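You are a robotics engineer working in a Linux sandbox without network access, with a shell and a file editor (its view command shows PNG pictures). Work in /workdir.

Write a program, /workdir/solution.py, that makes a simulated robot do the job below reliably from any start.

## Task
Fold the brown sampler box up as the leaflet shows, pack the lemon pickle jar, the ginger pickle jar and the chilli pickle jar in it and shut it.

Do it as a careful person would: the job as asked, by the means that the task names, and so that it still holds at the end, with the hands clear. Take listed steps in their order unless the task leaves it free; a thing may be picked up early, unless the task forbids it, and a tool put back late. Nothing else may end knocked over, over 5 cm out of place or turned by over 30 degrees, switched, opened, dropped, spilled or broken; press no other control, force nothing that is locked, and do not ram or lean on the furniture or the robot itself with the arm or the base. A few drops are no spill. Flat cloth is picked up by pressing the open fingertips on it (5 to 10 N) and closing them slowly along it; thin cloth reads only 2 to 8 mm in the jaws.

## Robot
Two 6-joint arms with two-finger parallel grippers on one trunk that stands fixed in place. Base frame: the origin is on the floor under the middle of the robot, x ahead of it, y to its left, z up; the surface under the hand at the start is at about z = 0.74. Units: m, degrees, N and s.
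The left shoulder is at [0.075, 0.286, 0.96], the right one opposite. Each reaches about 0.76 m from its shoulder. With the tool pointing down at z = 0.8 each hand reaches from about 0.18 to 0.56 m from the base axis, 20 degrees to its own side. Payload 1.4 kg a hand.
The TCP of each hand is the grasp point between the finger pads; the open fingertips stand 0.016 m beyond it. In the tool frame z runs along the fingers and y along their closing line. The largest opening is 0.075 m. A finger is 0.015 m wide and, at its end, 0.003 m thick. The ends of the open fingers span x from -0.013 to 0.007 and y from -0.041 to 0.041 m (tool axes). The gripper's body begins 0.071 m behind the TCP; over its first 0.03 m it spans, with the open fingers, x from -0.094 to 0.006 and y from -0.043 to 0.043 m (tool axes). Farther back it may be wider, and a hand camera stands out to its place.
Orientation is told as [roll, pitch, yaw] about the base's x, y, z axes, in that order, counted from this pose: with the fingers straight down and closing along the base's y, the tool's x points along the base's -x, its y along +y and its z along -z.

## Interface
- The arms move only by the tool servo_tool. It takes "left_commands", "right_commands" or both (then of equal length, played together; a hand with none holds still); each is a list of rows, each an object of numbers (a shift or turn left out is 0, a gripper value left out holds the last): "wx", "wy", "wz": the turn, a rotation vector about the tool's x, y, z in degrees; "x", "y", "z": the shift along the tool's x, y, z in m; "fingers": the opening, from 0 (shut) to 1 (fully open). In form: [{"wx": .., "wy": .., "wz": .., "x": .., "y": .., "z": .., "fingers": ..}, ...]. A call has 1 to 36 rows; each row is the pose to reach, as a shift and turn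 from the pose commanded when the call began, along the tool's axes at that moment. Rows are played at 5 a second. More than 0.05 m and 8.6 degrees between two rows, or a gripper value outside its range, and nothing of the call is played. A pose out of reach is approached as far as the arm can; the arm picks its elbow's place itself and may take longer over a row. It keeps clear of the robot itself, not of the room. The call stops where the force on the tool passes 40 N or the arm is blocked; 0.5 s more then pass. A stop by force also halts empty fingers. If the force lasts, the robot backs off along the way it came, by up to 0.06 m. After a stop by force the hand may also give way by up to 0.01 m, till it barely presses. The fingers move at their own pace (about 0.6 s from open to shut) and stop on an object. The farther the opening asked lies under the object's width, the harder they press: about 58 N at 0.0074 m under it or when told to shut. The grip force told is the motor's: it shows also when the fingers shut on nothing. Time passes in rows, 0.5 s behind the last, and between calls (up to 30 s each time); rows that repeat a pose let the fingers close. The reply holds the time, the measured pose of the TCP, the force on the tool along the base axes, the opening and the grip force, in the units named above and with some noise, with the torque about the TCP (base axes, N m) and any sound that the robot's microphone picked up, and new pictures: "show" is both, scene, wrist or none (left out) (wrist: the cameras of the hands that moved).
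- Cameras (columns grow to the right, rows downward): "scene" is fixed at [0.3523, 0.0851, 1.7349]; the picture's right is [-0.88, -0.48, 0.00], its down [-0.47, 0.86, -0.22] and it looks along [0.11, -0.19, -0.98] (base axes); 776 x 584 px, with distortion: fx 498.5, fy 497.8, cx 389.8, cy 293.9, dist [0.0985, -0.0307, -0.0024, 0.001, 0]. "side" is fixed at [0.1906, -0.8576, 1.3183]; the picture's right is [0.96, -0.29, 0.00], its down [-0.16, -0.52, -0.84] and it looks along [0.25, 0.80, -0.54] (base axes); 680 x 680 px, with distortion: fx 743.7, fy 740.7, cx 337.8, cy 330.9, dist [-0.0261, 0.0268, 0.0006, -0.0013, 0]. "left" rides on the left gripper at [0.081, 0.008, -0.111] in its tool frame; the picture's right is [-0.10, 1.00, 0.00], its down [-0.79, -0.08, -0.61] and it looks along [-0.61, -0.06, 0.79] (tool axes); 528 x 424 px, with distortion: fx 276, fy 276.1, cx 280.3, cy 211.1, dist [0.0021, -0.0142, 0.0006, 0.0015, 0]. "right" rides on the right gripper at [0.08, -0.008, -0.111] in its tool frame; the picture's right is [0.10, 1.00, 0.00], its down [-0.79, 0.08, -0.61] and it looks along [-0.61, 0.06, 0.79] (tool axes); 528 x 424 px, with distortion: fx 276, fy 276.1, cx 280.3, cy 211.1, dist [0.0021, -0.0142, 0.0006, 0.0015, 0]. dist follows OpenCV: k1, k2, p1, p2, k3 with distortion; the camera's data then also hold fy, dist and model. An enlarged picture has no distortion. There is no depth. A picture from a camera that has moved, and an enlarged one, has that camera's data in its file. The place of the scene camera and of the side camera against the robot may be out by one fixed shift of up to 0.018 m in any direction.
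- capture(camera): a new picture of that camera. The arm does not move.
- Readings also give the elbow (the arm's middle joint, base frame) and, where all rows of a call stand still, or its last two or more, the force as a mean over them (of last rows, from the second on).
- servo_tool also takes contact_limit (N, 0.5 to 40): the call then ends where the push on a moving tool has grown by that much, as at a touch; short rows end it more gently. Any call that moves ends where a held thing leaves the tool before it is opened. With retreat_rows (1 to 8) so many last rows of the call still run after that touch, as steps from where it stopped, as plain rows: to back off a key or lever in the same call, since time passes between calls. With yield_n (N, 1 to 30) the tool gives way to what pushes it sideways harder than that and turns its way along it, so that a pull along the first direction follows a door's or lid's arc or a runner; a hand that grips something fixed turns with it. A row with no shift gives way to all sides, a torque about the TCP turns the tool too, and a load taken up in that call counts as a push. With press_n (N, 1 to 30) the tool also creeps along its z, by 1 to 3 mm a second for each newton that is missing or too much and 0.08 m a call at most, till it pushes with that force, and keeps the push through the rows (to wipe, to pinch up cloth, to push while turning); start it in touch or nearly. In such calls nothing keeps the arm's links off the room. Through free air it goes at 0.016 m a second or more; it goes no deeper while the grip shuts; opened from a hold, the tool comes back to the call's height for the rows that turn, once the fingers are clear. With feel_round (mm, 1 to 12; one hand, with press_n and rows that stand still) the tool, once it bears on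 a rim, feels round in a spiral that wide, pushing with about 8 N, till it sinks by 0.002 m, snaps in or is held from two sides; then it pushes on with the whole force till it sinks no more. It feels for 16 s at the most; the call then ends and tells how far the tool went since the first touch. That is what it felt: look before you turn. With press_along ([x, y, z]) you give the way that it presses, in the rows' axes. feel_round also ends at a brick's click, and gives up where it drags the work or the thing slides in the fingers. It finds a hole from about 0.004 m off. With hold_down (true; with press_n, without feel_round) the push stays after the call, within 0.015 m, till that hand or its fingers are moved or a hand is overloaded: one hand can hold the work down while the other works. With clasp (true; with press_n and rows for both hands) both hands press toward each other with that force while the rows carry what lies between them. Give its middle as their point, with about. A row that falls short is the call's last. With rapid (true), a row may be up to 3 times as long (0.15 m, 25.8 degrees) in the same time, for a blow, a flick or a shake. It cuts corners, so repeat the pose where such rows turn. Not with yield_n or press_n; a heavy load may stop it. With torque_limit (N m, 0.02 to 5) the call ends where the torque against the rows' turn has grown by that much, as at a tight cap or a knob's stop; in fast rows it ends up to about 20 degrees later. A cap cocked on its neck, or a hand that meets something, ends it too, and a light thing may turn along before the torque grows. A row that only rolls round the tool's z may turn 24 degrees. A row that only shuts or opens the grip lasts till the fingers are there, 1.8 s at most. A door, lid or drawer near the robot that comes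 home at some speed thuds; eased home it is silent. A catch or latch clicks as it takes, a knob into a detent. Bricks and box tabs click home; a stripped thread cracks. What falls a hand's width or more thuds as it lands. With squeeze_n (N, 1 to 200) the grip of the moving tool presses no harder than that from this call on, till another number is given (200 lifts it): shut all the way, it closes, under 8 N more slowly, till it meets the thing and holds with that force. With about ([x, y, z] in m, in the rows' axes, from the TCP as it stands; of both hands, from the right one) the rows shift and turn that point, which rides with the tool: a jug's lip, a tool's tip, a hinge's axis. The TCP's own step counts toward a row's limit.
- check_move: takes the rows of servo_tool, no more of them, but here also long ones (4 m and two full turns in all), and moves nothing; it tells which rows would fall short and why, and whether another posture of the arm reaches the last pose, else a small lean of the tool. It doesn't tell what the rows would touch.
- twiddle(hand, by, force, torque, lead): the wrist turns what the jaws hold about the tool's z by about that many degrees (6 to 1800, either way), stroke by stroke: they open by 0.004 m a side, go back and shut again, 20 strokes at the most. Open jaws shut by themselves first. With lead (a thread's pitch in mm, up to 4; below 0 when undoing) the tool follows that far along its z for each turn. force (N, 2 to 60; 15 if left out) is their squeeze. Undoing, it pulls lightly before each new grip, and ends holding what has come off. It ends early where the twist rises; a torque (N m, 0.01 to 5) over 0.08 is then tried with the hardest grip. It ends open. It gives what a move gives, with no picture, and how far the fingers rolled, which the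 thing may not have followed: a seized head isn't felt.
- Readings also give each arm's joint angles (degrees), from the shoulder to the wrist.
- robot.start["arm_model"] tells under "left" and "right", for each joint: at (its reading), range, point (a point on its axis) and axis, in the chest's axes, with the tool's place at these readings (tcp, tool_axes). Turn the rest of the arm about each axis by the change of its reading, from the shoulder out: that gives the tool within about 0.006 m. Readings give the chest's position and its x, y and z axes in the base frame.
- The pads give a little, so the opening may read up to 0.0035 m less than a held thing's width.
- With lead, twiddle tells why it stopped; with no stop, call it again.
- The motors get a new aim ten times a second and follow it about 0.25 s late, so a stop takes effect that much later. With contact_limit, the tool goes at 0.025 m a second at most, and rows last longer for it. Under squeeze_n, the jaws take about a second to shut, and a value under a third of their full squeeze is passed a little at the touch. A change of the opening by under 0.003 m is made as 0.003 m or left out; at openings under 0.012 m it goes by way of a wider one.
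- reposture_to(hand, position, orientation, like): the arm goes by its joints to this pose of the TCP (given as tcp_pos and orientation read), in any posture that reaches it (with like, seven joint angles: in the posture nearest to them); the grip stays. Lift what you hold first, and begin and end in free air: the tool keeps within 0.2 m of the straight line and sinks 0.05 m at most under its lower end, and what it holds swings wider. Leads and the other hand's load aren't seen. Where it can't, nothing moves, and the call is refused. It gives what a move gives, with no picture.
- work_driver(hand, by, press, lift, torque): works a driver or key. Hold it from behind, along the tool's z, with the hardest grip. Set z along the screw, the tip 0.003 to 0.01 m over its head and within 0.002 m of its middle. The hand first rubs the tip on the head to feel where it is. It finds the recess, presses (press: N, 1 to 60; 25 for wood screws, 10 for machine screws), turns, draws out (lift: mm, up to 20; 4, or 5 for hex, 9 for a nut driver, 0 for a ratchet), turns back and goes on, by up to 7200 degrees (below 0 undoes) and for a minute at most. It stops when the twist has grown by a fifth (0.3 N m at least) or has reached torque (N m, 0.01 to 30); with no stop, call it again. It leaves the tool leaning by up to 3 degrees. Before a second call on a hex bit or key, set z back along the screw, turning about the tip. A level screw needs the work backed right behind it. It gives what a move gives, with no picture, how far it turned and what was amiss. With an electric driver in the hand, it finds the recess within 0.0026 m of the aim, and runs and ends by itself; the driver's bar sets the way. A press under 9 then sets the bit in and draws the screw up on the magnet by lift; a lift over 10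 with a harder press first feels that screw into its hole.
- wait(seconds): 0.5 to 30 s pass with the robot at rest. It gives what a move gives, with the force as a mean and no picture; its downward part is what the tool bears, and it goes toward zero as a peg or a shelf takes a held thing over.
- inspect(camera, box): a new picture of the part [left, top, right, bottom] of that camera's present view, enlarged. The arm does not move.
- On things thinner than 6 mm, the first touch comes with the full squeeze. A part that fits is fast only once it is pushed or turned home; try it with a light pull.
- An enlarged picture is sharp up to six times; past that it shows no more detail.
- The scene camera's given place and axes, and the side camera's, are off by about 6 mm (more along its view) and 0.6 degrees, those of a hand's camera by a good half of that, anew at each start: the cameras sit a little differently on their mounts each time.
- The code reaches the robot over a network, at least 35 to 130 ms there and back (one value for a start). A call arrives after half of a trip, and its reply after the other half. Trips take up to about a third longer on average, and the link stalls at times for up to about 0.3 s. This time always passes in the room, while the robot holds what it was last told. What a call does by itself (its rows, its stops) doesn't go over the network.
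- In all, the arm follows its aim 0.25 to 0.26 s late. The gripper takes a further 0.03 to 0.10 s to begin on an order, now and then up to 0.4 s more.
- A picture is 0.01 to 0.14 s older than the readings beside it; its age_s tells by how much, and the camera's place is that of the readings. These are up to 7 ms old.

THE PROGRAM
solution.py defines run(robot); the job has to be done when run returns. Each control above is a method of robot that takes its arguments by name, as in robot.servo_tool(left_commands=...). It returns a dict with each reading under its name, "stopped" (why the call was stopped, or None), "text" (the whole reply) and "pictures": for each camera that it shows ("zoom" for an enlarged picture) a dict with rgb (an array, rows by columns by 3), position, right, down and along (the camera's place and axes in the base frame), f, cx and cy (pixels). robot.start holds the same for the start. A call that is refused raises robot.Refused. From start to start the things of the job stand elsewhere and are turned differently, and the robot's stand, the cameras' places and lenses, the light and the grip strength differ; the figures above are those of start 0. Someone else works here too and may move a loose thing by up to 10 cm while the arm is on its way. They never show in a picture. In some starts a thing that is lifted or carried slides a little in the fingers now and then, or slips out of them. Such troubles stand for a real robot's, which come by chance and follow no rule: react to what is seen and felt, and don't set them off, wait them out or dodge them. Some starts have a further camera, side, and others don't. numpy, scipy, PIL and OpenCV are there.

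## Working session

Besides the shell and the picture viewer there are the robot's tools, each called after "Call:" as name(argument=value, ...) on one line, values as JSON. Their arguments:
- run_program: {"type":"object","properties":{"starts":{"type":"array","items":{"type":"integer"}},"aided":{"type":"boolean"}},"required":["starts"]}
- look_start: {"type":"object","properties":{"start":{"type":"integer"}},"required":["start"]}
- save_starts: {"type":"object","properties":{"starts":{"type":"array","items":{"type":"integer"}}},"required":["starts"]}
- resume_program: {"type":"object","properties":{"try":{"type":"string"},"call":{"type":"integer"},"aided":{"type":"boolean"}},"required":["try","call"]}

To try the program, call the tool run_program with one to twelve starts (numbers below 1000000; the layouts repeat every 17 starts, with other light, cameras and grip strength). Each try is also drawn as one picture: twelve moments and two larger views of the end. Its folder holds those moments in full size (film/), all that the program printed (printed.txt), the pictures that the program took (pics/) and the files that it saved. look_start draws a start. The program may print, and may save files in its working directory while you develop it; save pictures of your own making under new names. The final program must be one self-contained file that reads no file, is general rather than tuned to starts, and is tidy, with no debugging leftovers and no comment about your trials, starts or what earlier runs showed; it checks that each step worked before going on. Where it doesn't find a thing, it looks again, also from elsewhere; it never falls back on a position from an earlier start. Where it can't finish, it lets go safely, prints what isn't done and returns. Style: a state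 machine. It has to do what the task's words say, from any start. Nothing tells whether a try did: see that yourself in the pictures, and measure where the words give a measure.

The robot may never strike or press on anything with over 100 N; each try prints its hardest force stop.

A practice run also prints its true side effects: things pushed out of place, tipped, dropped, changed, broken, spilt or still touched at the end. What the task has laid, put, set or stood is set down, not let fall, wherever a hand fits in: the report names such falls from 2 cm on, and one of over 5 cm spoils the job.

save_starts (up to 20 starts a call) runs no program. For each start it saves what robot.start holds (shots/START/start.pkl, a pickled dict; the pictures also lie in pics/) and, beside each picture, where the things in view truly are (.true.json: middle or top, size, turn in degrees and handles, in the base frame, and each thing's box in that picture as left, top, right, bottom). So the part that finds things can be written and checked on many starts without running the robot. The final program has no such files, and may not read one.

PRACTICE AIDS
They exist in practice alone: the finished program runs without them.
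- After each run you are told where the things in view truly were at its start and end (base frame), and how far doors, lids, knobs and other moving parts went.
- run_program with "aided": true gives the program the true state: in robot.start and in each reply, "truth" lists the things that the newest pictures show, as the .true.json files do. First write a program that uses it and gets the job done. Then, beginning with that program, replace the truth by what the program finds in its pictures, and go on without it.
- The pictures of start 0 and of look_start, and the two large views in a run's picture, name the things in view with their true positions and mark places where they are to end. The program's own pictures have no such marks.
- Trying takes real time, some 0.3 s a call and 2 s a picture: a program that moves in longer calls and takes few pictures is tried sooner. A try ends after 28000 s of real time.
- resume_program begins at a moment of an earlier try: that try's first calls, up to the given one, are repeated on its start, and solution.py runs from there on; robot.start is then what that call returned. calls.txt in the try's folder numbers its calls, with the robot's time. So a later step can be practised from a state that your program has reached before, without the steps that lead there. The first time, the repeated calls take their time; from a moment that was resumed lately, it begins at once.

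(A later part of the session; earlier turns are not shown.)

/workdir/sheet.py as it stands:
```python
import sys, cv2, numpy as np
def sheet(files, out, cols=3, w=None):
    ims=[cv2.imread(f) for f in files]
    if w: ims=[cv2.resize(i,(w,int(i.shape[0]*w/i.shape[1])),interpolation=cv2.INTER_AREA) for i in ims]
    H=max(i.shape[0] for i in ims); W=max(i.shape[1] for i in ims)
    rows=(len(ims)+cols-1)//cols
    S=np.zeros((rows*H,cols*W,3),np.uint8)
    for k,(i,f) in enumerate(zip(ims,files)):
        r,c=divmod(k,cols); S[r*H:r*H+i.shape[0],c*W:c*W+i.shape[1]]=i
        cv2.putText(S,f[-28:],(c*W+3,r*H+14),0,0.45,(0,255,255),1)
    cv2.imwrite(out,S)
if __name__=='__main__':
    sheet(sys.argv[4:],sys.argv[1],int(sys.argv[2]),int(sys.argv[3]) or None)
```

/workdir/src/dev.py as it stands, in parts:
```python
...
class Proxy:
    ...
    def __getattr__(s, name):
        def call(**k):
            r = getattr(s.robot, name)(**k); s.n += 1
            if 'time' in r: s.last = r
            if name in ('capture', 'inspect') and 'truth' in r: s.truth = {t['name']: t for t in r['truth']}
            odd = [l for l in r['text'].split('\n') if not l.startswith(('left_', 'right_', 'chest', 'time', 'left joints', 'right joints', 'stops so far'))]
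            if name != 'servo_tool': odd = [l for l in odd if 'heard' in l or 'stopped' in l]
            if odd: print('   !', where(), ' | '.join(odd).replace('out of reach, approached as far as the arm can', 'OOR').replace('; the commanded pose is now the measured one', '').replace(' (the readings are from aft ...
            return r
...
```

```bash
python3 /workdir/br.py
```

```text
## 099_start20 L3 su0 ct14 PULL15 ct23 c c b39 REC50 ct60 c b67 c c c c REC114 REC123 ['END call 128 t259 cpu43']
  a14 R bend_wall:1452 0:1.6/0.64 15:1.5/0.63 Fwa=84+4 box(381 -108 72 t3) err(11 8 -0.2)
  a15 SR carry<bend_wall:1453 0:11.9/0.68 box(387 -59 56 t3) err(14 6 -1.0)
TROUBLE a pose is out of reach [('bend_wall', 1458), ('go', 1016)]
  a17-19  Fwa=136-48 FFea=-3+3 FBea=-3+3 Nwa=5-5 box(384 -56 58 t5) err(17 3 -3.0)
  a36 SR approach<claw_wall:1427 0:12.8/0.79 Nwa=77-70 box(375 -49 54 t0)
   ! claw_wall:1437 stopped in row 10 (right hand): the force on the tool passed its limit at 40 N
TROUBLE stopped in row 10 (right hand): the force on the tool passed its limit at 40 N (the readings are from after the stop); the commanded pose is now the measured one [('claw_wall', 1437), ('go', 1016)]
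  a39-41  Nwa=119-112 box(370 -46 53 t0) err(20 5 0.6)
  a42 S look_round:1933 0:0.0/0.00 15:0.0/0.00 0:0.0/0.00 0:0.0/0.00 0:0.0/0.00 0:0.0/0.00 fro=2-2 top=3-3 bac=2-2 lid=8-7 Nwa=78-71 box(370 -499 -8 t28) err(20 458 61.6)
TROUBLE the box is not to be seen [('recover', 1925), ('look_round', 1933), ('locate', 2038), ('locate', 1081), ('search', 1052)]
  a43-45 
  a46 S look_round:1933 0:0.0/0.00 15:0.0/0.00 0:0.0/0.00 0:0.0/0.00 0:0.0/0.00 0:0.0/0.00
TROUBLE the box is not to be seen [('recover', 1925), ('look_round', 1933), ('locate', 2038), ('locate', 1081), ('search', 1052)]
  a47-49 
## 099_start22 L5 su0 ct14 c c c b38 c c c c c REC91 REC100 REC105 ['END call 110 t202 cpu27']
   ! travel<rest:1034 head pan, tilt: [3.5, 61.1]
   ! travel<rest:1034 head pan, tilt: [3.5, 61.1]
   ! travel<survey:1345 head pan, tilt: [3.5, 61.1]
   ! travel<survey:1345 head pan, tilt: [3.5, 61.1]
   ! travel<rest:1034 head pan, tilt: [3.5, 61.1]
   ! travel<survey:1345 head pan, tilt: [3.5, 61.1]
   ! travel<survey:1345 head pan, tilt: [3.5, 61.1]
   ! travel<rest:1034 head pan, tilt: [3.5, 61.1]
   ! travel<approach:1099 head pan, tilt: [3.5, 61.1]
   ! claw_wall:1429 head pan, tilt: [3.5, 61.1]
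   ! claw_wall:1431 head pan, tilt: [3.5, 61.1]
   ! squeeze<claw_wall:1433 head pan, tilt: [3.5, 61.1]
   ! squeeze<claw_wall:1433 head pan, tilt: [3.5, 61.1]
   ! claw_wall:1437 head pan, tilt: [3.5, 61.1]
   ! claw_wall:1439 head pan, tilt: [3.5, 61.1]
   ! travel<approach:1099 head pan, tilt: [3.5, 61.1]
   ! claw_wall:1429 head pan, tilt: [3.5, 61.1]
   ! claw_wall:1431 head pan, tilt: [3.5, 61.1]
   ! squeeze<claw_wall:1433 head pan, tilt: [3.5, 61.1]
   ! squeeze<claw_wall:1433 head pan, tilt: [3.5, 61.1]
   ! claw_wall:1437 head pan, tilt: [3.5, 61.1]
   ! claw_wall:1439 head pan, tilt: [3.5, 61.1]
   ! travel<approach:1099 head pan, tilt: [3.5, 61.1]
   ! claw_wall:1429 head pan, tilt: [3.5, 61.1]
   ! claw_wall:1431 head pan, tilt: [3.5, 61.1]
   ! squeeze<claw_wall:1433 head pan, tilt: [3.5, 61.1]
   ! squeeze<claw_wall:1433 head pan, tilt: [3.5, 61.1]
   ! bend_wall:1448 head pan, tilt: [3.5, 61.1]
   ! pinch<bend_wall:1449 head pan, tilt: [3.5, 61.1]
   ! carry<bend_wall:1453 head pan, tilt: [3.5, 61.1]
   ! bend_wall:1455 head pan, tilt: [3.5, 61.1]
   ! bend_wall:1458 head pan, tilt: [3.5, 61.1]
   ! travel<approach:1099 head pan, tilt: [3.5, 61.1]
   ! claw_wall:1429 head pan, tilt: [3.5, 61.1]
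   ! claw_wall:1431 head pan, tilt: [3.5, 61.1]
   ! squeeze<claw_wall:1433 head pan, tilt: [3.5, 61.1]
   ! claw_wall:1437 head pan, tilt: [3.5, 61.1]
   ! claw_wall:1439 head pan, tilt: [3.5, 61.1]
   ! travel<approach:1099 head pan, tilt: [3.5, 61.1]
   ! claw_wall:1429 head pan, tilt: [3.5, 61.1]
   ! claw_wall:1431 head pan, tilt: [3.5, 61.1]
   ! squeeze<claw_wall:1433 head pan, tilt: [3.5, 61.1]
   ! squeeze<claw_wall:1433 head pan, tilt: [3.5, 61.1]
   ! claw_wall:1437 head pan, tilt: [3.5, 61.1]
   ! claw_wall:1439 head pan, tilt: [3.5, 61.1]
   ! travel<approach:1099 head pan, tilt: [3.5, 61.1]
   ! claw_wall:1429 head pan, tilt: [3.5, 61.1]
   ! claw_wall:1431 head pan, tilt: [3.5, 61.1]
   ! squeeze<claw_wall:1433 head pan, tilt: [3.5, 61.1]
   ! squeeze<claw_wall:1433 head pan, tilt: [3.5, 61.1]
   ! claw_wall:1437 the right forearm leant on something, up to 12 N | head pan, tilt: [3.5, 61.1]
   ! claw_wall:1439 the right forearm leant on something, up to 12 N | head pan, tilt: [3.5, 61.1]
   ! travel<approach:1099 head pan, tilt: [3.5, 61.1]
   ! claw_wall:1429 head pan, tilt: [3.5, 61.1]
   ! claw_wall:1431 head pan, tilt: [3.5, 61.1]
   ! squeeze<claw_wall:1433 head pan, tilt: [3.5, 61.1]
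   ! squeeze<claw_wall:1433 head pan, tilt: [3.5, 61.1]
   ! claw_wall:1437 the right forearm leant on something, up to 18 N | head pan, tilt: [3.5, 61.1]
   ! claw_wall:1439 the right forearm leant on something, up to 21 N | head pan, tilt: [3.5, 61.1]
   ! travel<approach:1099 head pan, tilt: [3.5, 61.1]
   ! claw_wall:1429 head pan, tilt: [3.5, 61.1]
   ! claw_wall:1431 head pan, tilt: [3.5, 61.1]
   ! squeeze<claw_wall:1433 head pan, tilt: [3.5, 61.1]
   ! squeeze<claw_wall:1433 head pan, tilt: [3.5, 61.1]
   ! claw_wall:1437 head pan, tilt: [3.5, 61.1] | stopped in row 6 (right hand): the force on the tool passed its limit at 40 N
TROUBLE stopped in row 6 (right hand): the force on the tool passed its limit at 40 N (the readings are from after the stop); the commanded pose is now the measured one [('claw_wall', 1437), ('go', 1016)]
  a21-23  Nwa=104-30 box(390 -62 53 t0) err(1 2 0.1)
   ! free_hand:1898 head pan, tilt: [3.5, 61.1]
   ! free_hand:1898 head pan, tilt: [3.5, 61.1]
   ! free_hand:1898 head pan, tilt: [3.5, 61.1]
   ! travel<rest:1034 head pan, tilt: [3.5, 61.1]
  a24 S look_round:1933 0:0.0/0.00 15:0.0/0.00 0:0.0/0.00 0:0.0/0.00 0:0.0/0.00 0:0.0/0.00 bac=-19+19 Nwa=92-17 NFea=-10+11 box(319 -502 -5 t32) err(72 442 58.1)
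TROUBLE the box is not to be seen [('recover', 1925), ('look_round', 1933), ('locate', 2038), ('locate', 1081), ('search', 1052)]
  a25-27 
  a28 S look_round:1933 0:0.0/0.00 15:0.0/0.00 0:0.0/0.00 0:0.0/0.00 0:0.0/0.00 0:0.0/0.00
TROUBLE the box is not to be seen [('recover', 1925), ('look_round', 1933), ('locate', 2038), ('locate', 1081), ('search', 1052)]
  a29-31 
  a32 S look_round:1933 0:0.0/0.00 15:0.0/0.00 0:0.0/0.00 0:0.0/0.00 0:0.0/0.00 0:0.0/0.00
TROUBLE the box is not to be seen [('recover', 1925), ('look_round', 1933), ('locate', 2038), ('locate', 1081), ('search', 1052)]
  a33-35 
## 099_start27 L10 su0 ct14 c c c b38 c c c b71 be79 fe94 ro112 lo134 bw142 cl153 wi167 fl199 pa212 REC223 ct232 pa232 REC242 ct251 pa251 REC261 ct270 pa270 ['END call 280 t573 cpu94']
  a78 L look_out<pick:1270 NONE
  a79 L pick<pack_jar:1805 NONE
TROUBLE a pose is out of reach [('pack', 1799), ('pack_jar', 1806), ('set_down', 1292), ('go', 1016)]
  a80-82 
  a87 L look_out<pick:1270 NONE
  a88 L pick<pack_jar:1805 NONE
TROUBLE a pose is out of reach [('pack', 1799), ('pack_jar', 1806), ('set_down', 1292), ('go', 1016)]
  a89-91 
  a96 L look_out<pick:1270 NONE
  a97 L pick<pack_jar:1805 NONE
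TROUBLE a pose is out of reach [('pack', 1799), ('pack_jar', 1806), ('set_down', 1292), ('go', 1016)]
  a98-100 
  a105 L look_out<pick:1270 NONE
  a106 L pick<pack_jar:1805 NONE
TROUBLE a pose is out of reach [('pack', 1799), ('pack_jar', 1806), ('set_down', 1292), ('go', 1016)]
  a107-109 
## 099_start31 L14 su0 ct14 ct25 c c REC42 ct51 c REC62 ct71 c c REC88 ct97 c c ['END call 114 t207 cpu27']
   ! travel<rest:1034 head pan, tilt: [-5.3, 59.3]
   ! travel<rest:1034 head pan, tilt: [-5.3, 59.3]
   ! travel<survey:1345 head pan, tilt: [-5.3, 59.3]
   ! travel<survey:1345 head pan, tilt: [-5.3, 59.3]
   ! travel<rest:1034 head pan, tilt: [-5.3, 59.3]
   ! travel<survey:1345 head pan, tilt: [-5.3, 59.3]
   ! travel<survey:1345 head pan, tilt: [-5.3, 59.3]
   ! travel<rest:1034 head pan, tilt: [-5.3, 59.3]
   ! travel<look_out:1220 head pan, tilt: [-5.3, 59.3]
   ! travel<pick:1274 head pan, tilt: [-5.3, 59.3]
   ! pick<shift_jar:1307 head pan, tilt: [-5.3, 59.3]
   ! pinch<pick:1280 head pan, tilt: [-5.3, 59.3]
   ! set_down<shift_jar:1308 head pan, tilt: [-5.3, 59.3]
   ! set_down<shift_jar:1308 head pan, tilt: [-5.3, 59.3]
   ! travel<rest:1034 head pan, tilt: [-5.3, 59.3]
   ! travel<approach:1099 head pan, tilt: [-5.3, 59.3]
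   ! claw_wall:1429 head pan, tilt: [-5.3, 59.3]
   ! claw_wall:1431 head pan, tilt: [-5.3, 59.3]
   ! squeeze<claw_wall:1433 head pan, tilt: [-5.3, 59.3]
   ! claw_wall:1437 head pan, tilt: [-5.3, 59.3]
   ! claw_wall:1439 head pan, tilt: [-5.3, 59.3]
   ! travel<approach:1099 head pan, tilt: [-5.3, 59.3]
   ! claw_wall:1429 head pan, tilt: [-5.3, 59.3]
   ! claw_wall:1431 head pan, tilt: [-5.3, 59.3]
   ! squeeze<claw_wall:1433 head pan, tilt: [-5.3, 59.3] | stopped in row 1 (right hand): the force on the tool passed its limit at 40 N
TROUBLE stopped in row 1 (right hand): the force on the tool passed its limit at 40 N (the readings are from after the stop); the commanded pose is now the measured one [('claw_wall', 1433), ('squeeze', 1116), 
  a13-15 
   ! free_hand:1898 head pan, tilt: [-5.3, 59.3]
   ! free_hand:1898 head pan, tilt: [-5.3, 59.3]
   ! free_hand:1898 head pan, tilt: [-5.3, 59.3]
   ! travel<rest:1034 head pan, tilt: [-5.3, 59.3]
   ! travel<look_round:1936 head pan, tilt: [-5.3, 59.3]
   ! travel<rest:1034 head pan, tilt: [-5.3, 59.3]
   ! travel<approach:1099 head pan, tilt: [-5.3, 59.3]
   ! claw_wall:1429 head pan, tilt: [-5.3, 59.3]
   ! claw_wall:1431 head pan, tilt: [-5.3, 59.3]
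   ! squeeze<claw_wall:1433 head pan, tilt: [-5.3, 59.3]
   ! squeeze<claw_wall:1433 head pan, tilt: [-5.3, 59.3]
   ! claw_wall:1437 head pan, tilt: [-5.3, 59.3] | stopped in row 5 (right hand): the force on the tool passed its limit at 40 N
TROUBLE stopped in row 5 (right hand): the force on the tool passed its limit at 40 N (the readings are from after the stop); the commanded pose is now the measured one [('claw_wall', 1437), ('go', 1016)]
  a21-23  Nwa=44-22 box(377 -135 30 t0) err(7 -7 -0.1)
   ! free_hand:1898 head pan, tilt: [-5.3, 59.3]
   ! free_hand:1898 head pan, tilt: [-5.3, 59.3]
   ! free_hand:1898 head pan, tilt: [-5.3, 59.3]
   ! travel<rest:1034 head pan, tilt: [-5.3, 59.3]
   ! travel<look_round:1936 head pan, tilt: [-5.3, 59.3]
   ! travel<rest:1034 head pan, tilt: [-5.3, 59.3]
   ! travel<approach:1099 head pan, tilt: [-5.3, 59.3]
   ! claw_wall:1429 head pan, tilt: [-5.3, 59.3]
   ! claw_wall:1431 head pan, tilt: [-5.3, 59.3]
   ! squeeze<claw_wall:1433 head pan, tilt: [-5.3, 59.3]
   ! squeeze<claw_wall:1433 head pan, tilt: [-5.3, 59.3]
   ! claw_wall:1437 head pan, tilt: [-5.3, 59.3]
   ! claw_wall:1439 head pan, tilt: [-5.3, 59.3]
   ! travel<approach:1099 head pan, tilt: [-5.3, 59.3]
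   ! claw_wall:1429 head pan, tilt: [-5.3, 59.3]
   ! claw_wall:1431 head pan, tilt: [-5.3, 59.3]
   ! squeeze<claw_wall:1433 head pan, tilt: [-5.3, 59.3] | stopped in row 1 (right hand): the force on the tool passed its limit at 40 N
TROUBLE stopped in row 1 (right hand): the force on the tool passed its limit at 40 N (the readings are from after the stop); the commanded pose is now the measured one [('claw_wall', 1433), ('squeeze', 1116), 
  a30-32  Nwa=49-6 box(370 -127 30 t0) err(11 -10 -0.4)
   ! free_hand:1898 head pan, tilt: [-5.3, 59.3]
   ! free_hand:1898 head pan, tilt: [-5.3, 59.3]
   ! free_hand:1898 head pan, tilt: [-5.3, 59.3]
   ! travel<rest:1034 head pan, tilt: [-5.3, 59.3]
   ! travel<look_round:1936 head pan, tilt: [-5.3, 59.3]
   ! travel<rest:1034 head pan, tilt: [-5.3, 59.3]
   ! travel<approach:1099 head pan, tilt: [-5.3, 59.3]
   ! claw_wall:1429 head pan, tilt: [-5.3, 59.3]
   ! claw_wall:1431 head pan, tilt: [-5.3, 59.3]
   ! squeeze<claw_wall:1433 head pan, tilt: [-5.3, 59.3]
   ! squeeze<claw_wall:1433 head pan, tilt: [-5.3, 59.3]
   ! claw_wall:1437 head pan, tilt: [-5.3, 59.3]
   ! claw_wall:1439 head pan, tilt: [-5.3, 59.3]
   ! travel<approach:1099 head pan, tilt: [-5.3, 59.3]
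   ! claw_wall:1429 head pan, tilt: [-5.3, 59.3]
   ! claw_wall:1431 head pan, tilt: [-5.3, 59.3]
   ! squeeze<claw_wall:1433 head pan, tilt: [-5.3, 59.3] | stopped in row 1 (right hand): the force on the tool passed its limit at 40 N
TROUBLE stopped in row 1 (right hand): the force on the tool passed its limit at 40 N (the readings are from after the stop); the commanded pose is now the measured one [('claw_wall', 1433), ('squeeze', 1116), 
  a39-41  box(364 -123 29 t0) err(11 -11 -0.8)
16:19
```

```bash
cd /workdir && sed -i "s/'chest', 'time',/'chest', 'time', 'head pan',/" src/dev.py && for s in 20 22 27 31; do echo "# $s"; grep -v "^   ! .*head pan, tilt: [^|]*$" runs/099_start$s/log.txt | sed -n '/== side_walls/,/== back_ears/p' | grep -E "^  a|== bend|== recover" | grep -v "look_round\|find_jars" | sed -e 's/approach<//; s/claw_wall/c/; s/bend_wall/b/; s/ [NF][FB]ea=[-0-9+]*//g' | cut -c1-110 | head -16; done; python3 sheet.py v/a.png 3 528 runs/099_start22/a0{18,19,20,21,23}.png runs/099_start20/a017.png
```

```text
# 20
  a8 SR pull_blank:1403 0:23.9/0.83 box(380 -106 71 t0)
  a11 SR c:1425 0:19.4/0.73 err(13 6 -0.3)
  a13 R c:1427 0:5.5/0.75 Fwa=26-1
== b call 39 t86 cpu15
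  a14 R b:1452 0:1.6/0.64 15:1.5/0.63 Fwa=84+4 box(381 -108 72 t3) err(11 8 -0.2)
  a15 SR carry<b:1453 0:11.9/0.68 box(387 -59 56 t3) err(14 6 -1.0)
  a17-19  Fwa=136-48 Nwa=5-5 box(384 -56 58 t5) err(17 3 -3.0)
== recover call 50 t110 cpu17
== b call 67 t148 cpu25
  a25 R b:1452 0:1.5/0.68 Fwa=88+1
  a26 SR carry<b:1453 0:11.8/0.69 box(388 -57 55 t0)
  a28 RS b:1461 0:16.4/0.62 15:16.3/0.62 Fwa=83-6
  a30 SR c:1425 0:19.1/0.67 Fwa=83-3
  a32 R c:1427 0:4.0/0.68 Nwa=30-2
  a33 SR c:1427 0:12.6/0.77 Nwa=72-49 box(382 -53 54 t0)
  a36 SR c:1427 0:12.8/0.79 Nwa=77-70 box(375 -49 54 t0)
# 22
  a8 R c:1427 0:5.0/0.77 Fwa=26-0
  a9 R c:1427 0:6.8/0.80 Fwa=44-3 box(313 -97 46 t0)
== b call 38 t78 cpu10
  a10 R b:1452 0:2.0/0.63 15:2.1/0.63 Fwa=84+4 box(312 -99 46 t3) err(-8 10 0.4)
  a11 SR carry<b:1453 0:6.1/0.54 15:5.7/0.55 box(406 -59 54 t3) err(-6 8 0.4)
  a13 RS b:1461 0:21.9/0.69 Fwa=81-2 box(406 -59 55 t0)
  a17 R c:1427 0:5.8/0.79 Nwa=27-2
  a18 R c:1427 0:5.3/0.77 Nwa=46-2 err(-8 5 -0.6)
  a19 R c:1427 0:6.4/0.78 Nwa=73-3 box(401 -64 53 t0)
  a20 R c:1427 0:5.3/0.73 Nwa=78-3 box(397 -67 53 t0) err(-6 7 0.1)
  a21-23  Nwa=104-30 box(390 -62 53 t0) err(1 2 0.1)
== recover call 91 t194 cpu17
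  a25-27 
== recover call 100 t202 cpu20
  a29-31 
== recover call 105 t202 cpu24
# 27
  a6 SR c:1425 0:26.2/0.70 err(8 -3 0.4)
  a8 R c:1427 0:3.1/0.73 Nwa=20+1
  a9 R c:1427 0:1.9/0.71 Nwa=34-0
== b call 38 t81 cpu10
  a10 R b:1452 0:0.8/0.70 Nwa=84-1 box(441 19 50 t3) err(7 1 1.0)
  a11 SR carry<b:1453 0:17.3/0.65 15:17.4/0.65 box(398 -52 55 t3)
  a13 RS b:1461 0:25.8/0.77 Nwa=79-3 box(398 -52 55 t0)
  a17 R c:1427 0:3.5/0.76 Fwa=26+1
  a18 R c:1427 0:3.1/0.75 Fwa=45-3 box(404 -56 55 t0)
== b call 71 t156 cpu16
  a19 R b:1452 0:2.3/0.61 15:2.3/0.60 Fwa=83+5 box(400 -57 55 t4)
  a20 RS b:1461 0:23.8/0.76 Fwa=81-5 box(400 -58 56 t0)
# 31
  a10 SR c:1425 0:6.0/0.55 15:7.0/0.61
  a12 R c:1427 0:4.9/0.76 Nwa=26-7
  a13-15 
== recover call 42 t84 cpu14
  a21-23  Nwa=44-22 box(377 -135 30 t0) err(7 -7 -0.1)
== recover call 62 t117 cpu18
  a29 R c:1427 0:5.9/0.76 Nwa=45-2
  a30-32  Nwa=49-6 box(370 -127 30 t0) err(11 -10 -0.4)
== recover call 88 t162 cpu22
  a37 R c:1427 0:5.8/0.76 Nwa=45-3
  a38 R c:1427 0:5.8/0.77 Nwa=73-3 box(368 -131 28 t0)
  a39-41  box(364 -123 29 t0) err(11 -11 -0.8)
```

View /workdir/v/a.png

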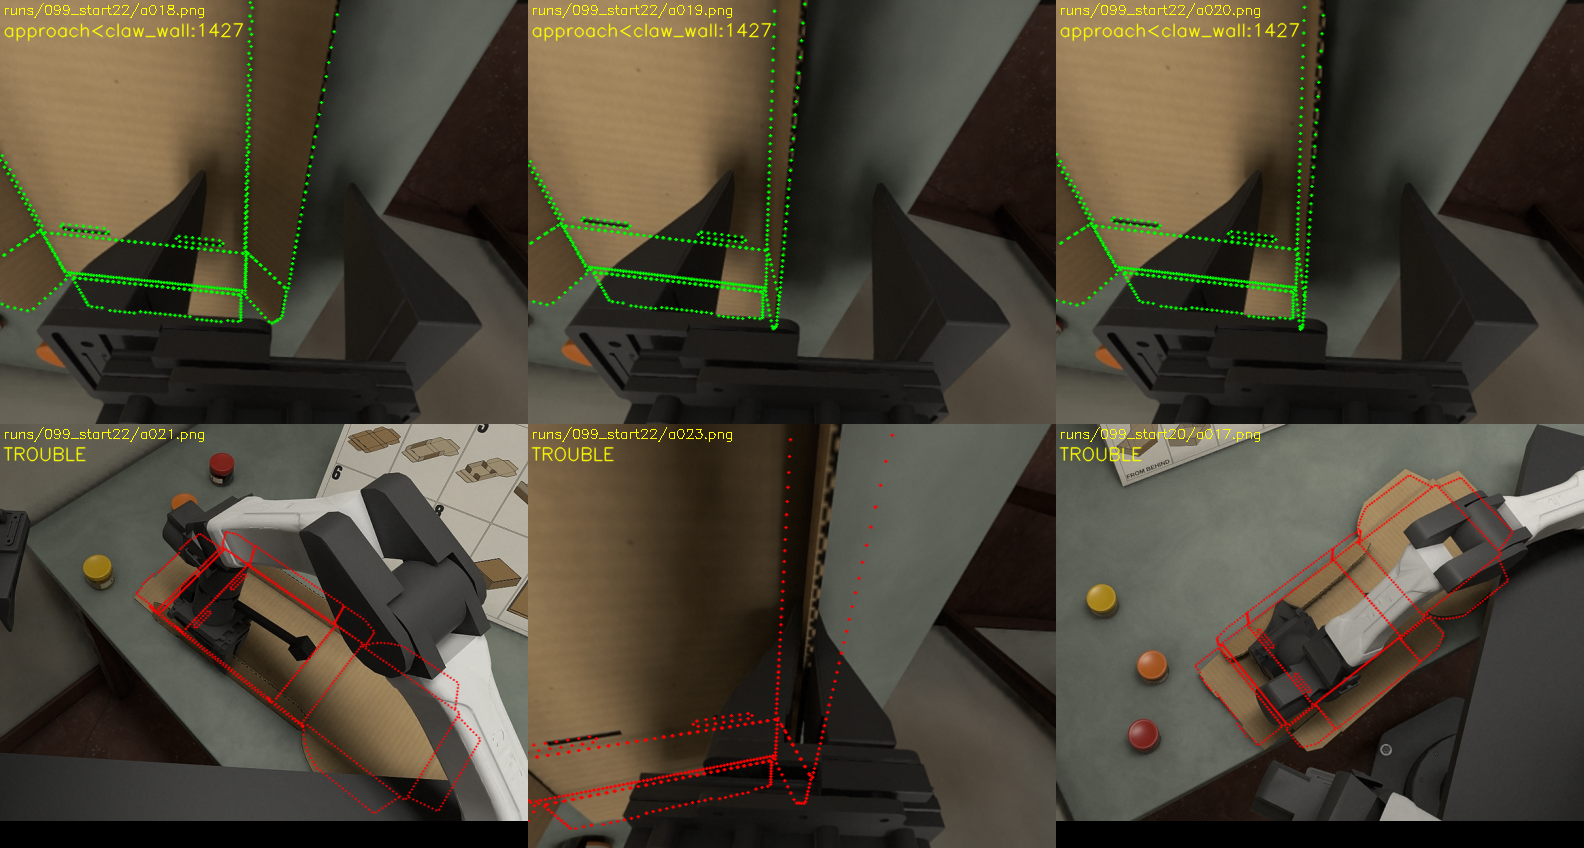

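```bash
cd /workdir; ls; wc -l src/*.py; cat mk.sh; cat src/m0_geo.py src/m1_box.py
```

```text
br.py
e.py
e1.py
e10.py
e11.py
e12.py
e13.py
e14.py
e15.py
e16.py
e17.py
e18.py
e19.py
e2.py
e20.py
e21.py
e22.py
e23.py
e24.py
e25.py
e26.py
e27.py
e28.py
e29.py
e3.py
e30.py
e4.py
e5.py
e6.py
e7.py
e8.py
e9.py
ed.py
fit.py
geo.py
go.sh
good_close.py
good_jars.py
kin.py
lay.pkl
lib0.py
lib1.py
mk.sh
off.py
off2.py
old_m4_job.py
pics
prim.py
rect.py
runs
sheet.py
shots
show.sh
solution.py
src
srch.py
start0
t.py
t1.py
t10.py
t11.py
t12.py
t13.py
t14.py
t15.py
t16.py
t2.py
t20.py
t21.py
t22.py
t23.py
t24.py
t3.py
t4.py
t5.py
t6.py
t7.py
t8.py
t9.py
tk.py
topview.py
v
x1.py
x2.py
x3.py
x4.py
x5.py
   131 src/dev.py
    29 src/dry.py
   180 src/m0_geo.py
   121 src/m1_box.py
   257 src/m2_see.py
   420 src/m3_rig.py
   325 src/m4_hands.py
   572 src/m5_job.py
    77 src/m6_run.py
  2112 total
#!/bin/bash
# mk.sh [dev settings] ; "final" builds without the harness
cd /workdir; python3 - "$1" <<'P'
import sys,glob
parts=[open(f).read().strip('\n') for f in sorted(glob.glob('src/m[0-9]*.py'))]
s='\n\n\n'.join(parts[:-1])+'\n\n'+parts[-1]+'\n'
if sys.argv[1]!='final': s+=open('src/dev.py').read()+sys.argv[1]+'\n'
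open('solution.py','w').write(s); compile(s,'solution.py','exec')
P
"""Folds the sampler box in the leaflet's order, packs the three jars and shuts the lid.

Lengths are metres in the base frame and millimetres in the box frame (u towards the front
wall, v towards the near side wall, z up from the table). Angles are degrees unless noted.
"""
import collections
import contextlib
import itertools
import math
import re

import cv2
import numpy as np
from scipy.spatial import cKDTree
from scipy.spatial.transform import Rotation

HANDS = ('left', 'right')
UP = np.array([0.0, 0.0, 1.0])
ALONG = np.array([0.0, 1.0, 0.0])
DOWN = np.diag([-1.0, 1.0, -1.0])
TABLE = 0.74
TIP = 0.016
RAD = math.pi / 180


# ---------------------------------------------------------------- geometry

def unit(v):
    v = np.asarray(v, float)
    return v / np.linalg.norm(v, axis=-1, keepdims=True)


def cs(angle):
    return math.cos(angle * RAD), math.sin(angle * RAD)


def turn(vector):
    """Rotation matrix of a rotation vector in radians."""
    return cv2.Rodrigues(np.array(vector, float))[0]


def rot(axis, angle):
    return turn(unit(axis) * angle * RAD)


def rotvec(R):
    return Rotation.from_matrix(R).as_rotvec()


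def frame(z, x):
    """Tool axes with the fingers along z and the camera towards x."""
    z = unit(z)
    x = unit(np.asarray(x, float) - z * (z @ x))
    return np.stack([x, np.cross(z, x), z], 1)


def facing(azimuth, pitch=0):
    """Tool pointing down, camera behind it, fingers pitched forward towards the azimuth."""
    return rot(UP, azimuth) @ rot([0, 1, 0], -pitch) @ DOWN


def steps(a, b, d=8):
    return list(np.linspace(a, b, int(math.ceil(abs(b - a) / d)) + 1))[1:]


def skew(v):
    return np.array([[0, -v[2], v[1]], [v[2], 0, -v[0]], [-v[1], v[0], 0]])


def bearing(v):
    return math.degrees(math.atan2(v[1], v[0]))


# A pose of the point midway between the fingertips, with the opening in mm and the force
# that the hand is to exert at a point (at the fingertips unless given).
Aim = collections.namedtuple('Aim', 'tip R opening force at', defaults=(None,) * 5)


class Frame:
    """Axes at a point of the room, in which places are told in millimetres."""

    def __init__(self, origin, axes):
        self.origin, self.axes = np.asarray(origin, float), np.asarray(axes, float)

    def point(self, p):
        return self.origin + np.asarray(p, float) @ self.axes.T / 1000

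    def local(self, X):
        return (X - self.origin) @ self.axes * 1000

    def aim(self, tip, fingers, camera, opening=None, force=None, at=None):
        return Aim(self.point(tip), frame(self.axes @ fingers, self.axes @ camera), opening,
                   None if force is None else self.axes @ force, None if at is None else self.point(at))

    def crease(self, point, outward, camera):
        return Crease(self.point(point), self.axes @ np.array([outward, camera, UP], float).T)


def way(angle):
    """Direction of a panel that is folded up by this angle, in the axes of its crease."""
    c, s = cs(angle)
    return np.array([c, 0, s])


class Crease(Frame):
    """Axes at a crease: outward, along it towards the hand's camera, and towards the inside face."""

    def jaws(self, tip, angle, opening, pitch=0, force=None, at=None):
        """The jaws parallel to a panel at this angle, pitched over towards the camera."""
        c, s = cs(pitch)
        return self.aim(tip, -way(angle) * c - ALONG * s, ALONG, opening, force, at)

    def astride(self, angle, opening, radius, pitch=0, force=None):
        return self.jaws(way(angle) * radius, angle, opening, pitch, force)

    def finger(self, tip, angle, gap, opening=None, pitch=0, force=None):
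        """The same, told by the tip of the finger on the inside (gap > 0) or on the outside (gap < 0)."""
        opening = abs(gap) if opening is None else opening
        return self.jaws(tip + way(angle - 90) * gap / 2, angle, opening, pitch, force, tip)


def lying(x, y, heading):
    """The frame of the box when it lies at this place."""
    return Frame([x, y, TABLE], rot(UP, heading))


class Chain:
    """Forward and inverse kinematics of one arm, from the robot's own arm model."""
    JOINTS = [0, 1, 3, 4, 5, 6]

    def __init__(self, model, chest):
        self.zero = np.array(model['at'])[self.JOINTS] * RAD
        self.limits = np.array(model['range'])[self.JOINTS] * RAD
        self.points = np.array(model['point'])[self.JOINTS] + chest
        self.axes = unit(np.array(model['axis'])[self.JOINTS])
        self.skews = np.array([skew(axis) for axis in self.axes])
        u, _, v = np.linalg.svd(np.array(model['tool_axes']).T)
        self.tool = u @ v
        self.tip = np.array(model['tcp']) + chest + self.tool[:, 2] * TIP

    def forward(self, q):
        """Fingertips, tool axes and each joint's point and axis; q may be a stack of postures."""
        d = (q - self.zero)[..., None, None]
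        turns = np.eye(3) + np.sin(d) * self.skews + (1 - np.cos(d)) * (self.skews @ self.skews)
        R, t, points, axes = np.eye(3) + 0 * d[..., 0, :, :], 0, [], []
        for i in range(6):
            points.append(R @ self.points[i] + t)
            axes.append(R @ self.axes[i])
            R = R @ turns[..., i, :, :]
            t = points[-1] - R @ self.points[i]
        return R @ self.tip + t, R @ self.tool, np.stack(points, -2), np.stack(axes, -2)

    def jacobian(self, q):
        tip, R, points, axes = self.forward(q)
        return tip, R, np.vstack([np.cross(axes, tip - points).T, axes.T])

    def inverse(self, tip, R, q=None):
        """Joint angles for a pose and their least distance to a limit (negative: not reachable)."""
        if q is None:
            azimuth = bearing(tip - R[:, 2] * 0.17 - self.points[0]) * RAD * np.sign(self.axes[0][2])
            for roll in (0, -1.3, 1.3):
                found = self.inverse(tip, R, [azimuth, 0.6, 1.7, 0.5, 1.57, roll])
                if found[1] > -20:
                    break
            return found
        q = np.array(q, float)
        for _ in range(25):
            reached, axes, J = self.jacobian(q)
            error = np.r_[tip - reached, 0.2 * rotvec(R @ axes.T)]
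            if np.linalg.norm(error) < 1e-4:
                break
            J[3:] *= 0.2
            dq = np.linalg.solve(J.T @ J + 1e-4 * np.eye(6), J.T @ error)
            q += dq * min(1, 0.4 / np.abs(dq).max())
            q[2] = max(q[2], 0.01)
        q = (q + math.pi) % (2 * math.pi) - math.pi
        return q, self.margin(q) if np.linalg.norm(error) < 1e-3 else -99

    def margin(self, q):
        return np.minimum(q - self.limits[:, 0], self.limits[:, 1] - q).min() / RAD

# ---------------------------------------------------------------- the carton

def mirrored(half):
    return half + [(u, -v) for u, v in reversed(half)]


def blank():
    """Panels of the flat blank: name -> (parent, point on the crease, way outward, outline)."""
    panels = {
        'base': (None, (0, 0), (1, 0), mirrored([(86.5, 81.5), (-86.5, 81.5)])),
        'front': ('base', (86.5, 0), (1, 0), mirrored([(135.6, 81.5), (86.5, 81.5)])),
        'top': ('front', (135.6, 0), (1, 0), mirrored([(142.5, 79), (135.6, 79)])),
        'inner': ('top', (142.5, 0), (1, 0), mirrored([(189, 28), (192.6, 30), (192.6, 60), (189, 62), (189, 78), (142.5, 78)])),
        'back': ('base', (-86.5, 0), (-1, 0), mirrored([(-86.5, 81.5), (-135.4, 81.5)])),
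        'lid': ('back', (-135.4, 0), (-1, 0), mirrored([(-135.4, 77), (-298.4, 77)])),
        'flap': ('lid', (-298.4, 0), (-1, 0), mirrored([(-298.4, 71), (-338, 61)])),
    }
    for s, side in SIDES.items():
        def out(points):
            return [(u, s * v) for u, v in points]
        panels[side + ' wall'] = ('base', (0, s * 81.5), (0, s), out([(83.2, 81.5), (83.2, 131), (-83.2, 131), (-83.2, 81.5)]))
        panels[side + ' front ear'] = (side + ' wall', (83.2, 0), (1, 0), out([(83.2, 84), (141, 84), (141, 120), (119, 130), (83.2, 130)]))
        panels[side + ' back ear'] = (side + ' wall', (-83.2, 0), (-1, 0), out([(-83.2, 84), (-140, 84), (-140, 120), (-119, 130), (-83.2, 130)]))
        panels[side + ' wing'] = ('lid', (0, s * 77), (0, s), out([(-140.4, 77), (-144.4, 89), (-153.4, 99), (-166.4, 108), (-184.4, 117), (-276, 117), (-291, 77)]))
    return panels


SIDES = {1: 'near', -1: 'far'}
PANELS = blank()
NAMES = list(PANELS)
SLOTS = [[(75, s * 26.5), (80.7, s * 26.5), (80.7, s * 63.3), (75, s * 63.3)] for s in SIDES]
HALF = 1.5


def unfold(angles):
    """Rotation and shift of each panel, from the flat blank's mid plane to the box frame."""
    Rs, ts = [np.eye(3)], [np.array([0, 0, HALF])]
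    for name, angle in zip(NAMES[1:], angles):
        parent, point, (ou, ov), _ = PANELS[name]
        i, point, Q = NAMES.index(parent), np.array([*point, 0.0]), turn([ov * angle, -ou * angle, 0])
        ts.append(ts[i] + Rs[i] @ (point - Q @ point))
        Rs.append(Rs[i] @ Q)
    return np.array(Rs), np.array(ts)


class Outline:
    """Points along all cuts and creases of the blank, and a map that names the panel at a flat point."""
    ORIGIN = np.array([350, 140])

    def __init__(self, spacing=5.0):
        self.map = np.full((560, 1120), -1, np.int16)
        for i, name in enumerate(NAMES):
            cv2.fillPoly(self.map, [self.cell(PANELS[name][3])], i)
        cv2.fillPoly(self.map, [self.cell(slot) for slot in SLOTS], -1)
        rows = []
        for i, corners in [(i, PANELS[name][3]) for i, name in enumerate(NAMES)] + [(0, slot) for slot in SLOTS]:
            corners = np.array(corners, float)
            for a, b in zip(corners, np.roll(corners, -1, 0)):
                n = int(np.linalg.norm(b - a) / spacing)
                out = unit([b[1] - a[1], a[0] - b[0]]) if n else None
                for k in range(n):
                    p = a + (b - a) * (k + 0.5) / n
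                    out = out if self.panel_at(p - out * 1.5) == i else -out
                    j = self.panel_at(p + out)
                    joined = j >= 0 and PANELS[name][0] == NAMES[j]
                    if joined or j < 0 or PANELS[NAMES[j]][0] != name:
                        rows.append([i, j if joined else -1, *p, 0, *out, 0])
        rows = np.array(rows)
        self.panel, self.parent = rows[:, 0].astype(int), rows[:, 1].astype(int)
        self.point, self.out = rows[:, 2:5], rows[:, 5:8]
        grid = np.stack(np.meshgrid(np.arange(-340, 200, 7.0), np.arange(-133, 134, 7.0), 0), -1).reshape(-1, 3)
        self.cloud = np.vstack([grid[self.panel_at(grid) >= 0], self.point])
        self.cloud_panel = np.r_[self.panel_at(grid)[self.panel_at(grid) >= 0], self.panel]

    def cell(self, p):
        return np.round((np.clip(np.array(p)[..., :2], (-349, -139), (209, 139)) + self.ORIGIN) * 2).astype(np.int32)

    def panel_at(self, p):
        ij = self.cell(p)
        return self.map[ij[..., 1], ij[..., 0]]

    def surface(self, angles):
        """Points all over the card, in the box frame."""
        Rs, ts = unfold(angles)
        return np.einsum('nij,nj->ni', Rs[self.cloud_panel], self.cloud) + ts[self.cloud_panel]

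    def depths(self, Rs, ts, eye, targets):
        """Where the rays from the eye to the targets meet each panel (1: at the target; inf: not at all)."""
        found = []
        for i, (R, t) in enumerate(zip(Rs, ts)):
            e, d = (eye - t) @ R, (targets - eye) @ R
            k = -e[2] / np.where(np.abs(d[:, 2]) < 1e-9, 1e-9, d[:, 2])
            found.append(np.where((k > 0) & (self.panel_at(e + d * k[:, None]) == i), k, np.inf))
        return np.array(found)

    def visible(self, angles, eye):
        """The edges seen from the eye: panel, flat point, way along, way out, and whether card lies behind."""
        Rs, ts = unfold(angles)
        R, n = Rs[self.panel], np.arange(len(self.panel))
        X = np.einsum('nij,nj->ni', R, self.point) + ts[self.panel]
        out, normal, ray = np.einsum('nij,nj->ni', R, self.out), R[:, :, 2], unit(eye - X)
        along = np.cross(normal, out)
        across = unit(np.cross(along, ray))
        across *= np.sign((across * out).sum(1) + 1e-9)[:, None]
        seen_from, crease = (normal * ray).sum(1), self.parent >= 0
        other = Rs[self.parent][:, :, 2]
        contour = crease & (seen_from * (other * ray).sum(1) < 0)
        X += np.where(contour[:, None], across, normal * np.sign(seen_from)[:, None]) * HALF
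        ok = ~crease | contour | ((normal * other).sum(1) < 0.8)
        reach = np.linalg.norm(eye - X, axis=1)
        for shift in (-2.5, 2.5):
            k = self.depths(Rs, ts, eye, X + across * shift)
            k[self.panel, n] = np.inf
            k[self.parent[crease], n[crease]] = np.inf
            ok &= (1 - k.min(0)) * reach < 3
        k = self.depths(Rs, ts, eye, X + across * 5)
        backed = np.isfinite(k).any(0) | (crease & ~contour)
        flat = np.einsum('nji,nj->ni', R, X - ts[self.panel])
        return self.panel[ok], flat[ok], along[ok], across[ok], backed[ok]
```

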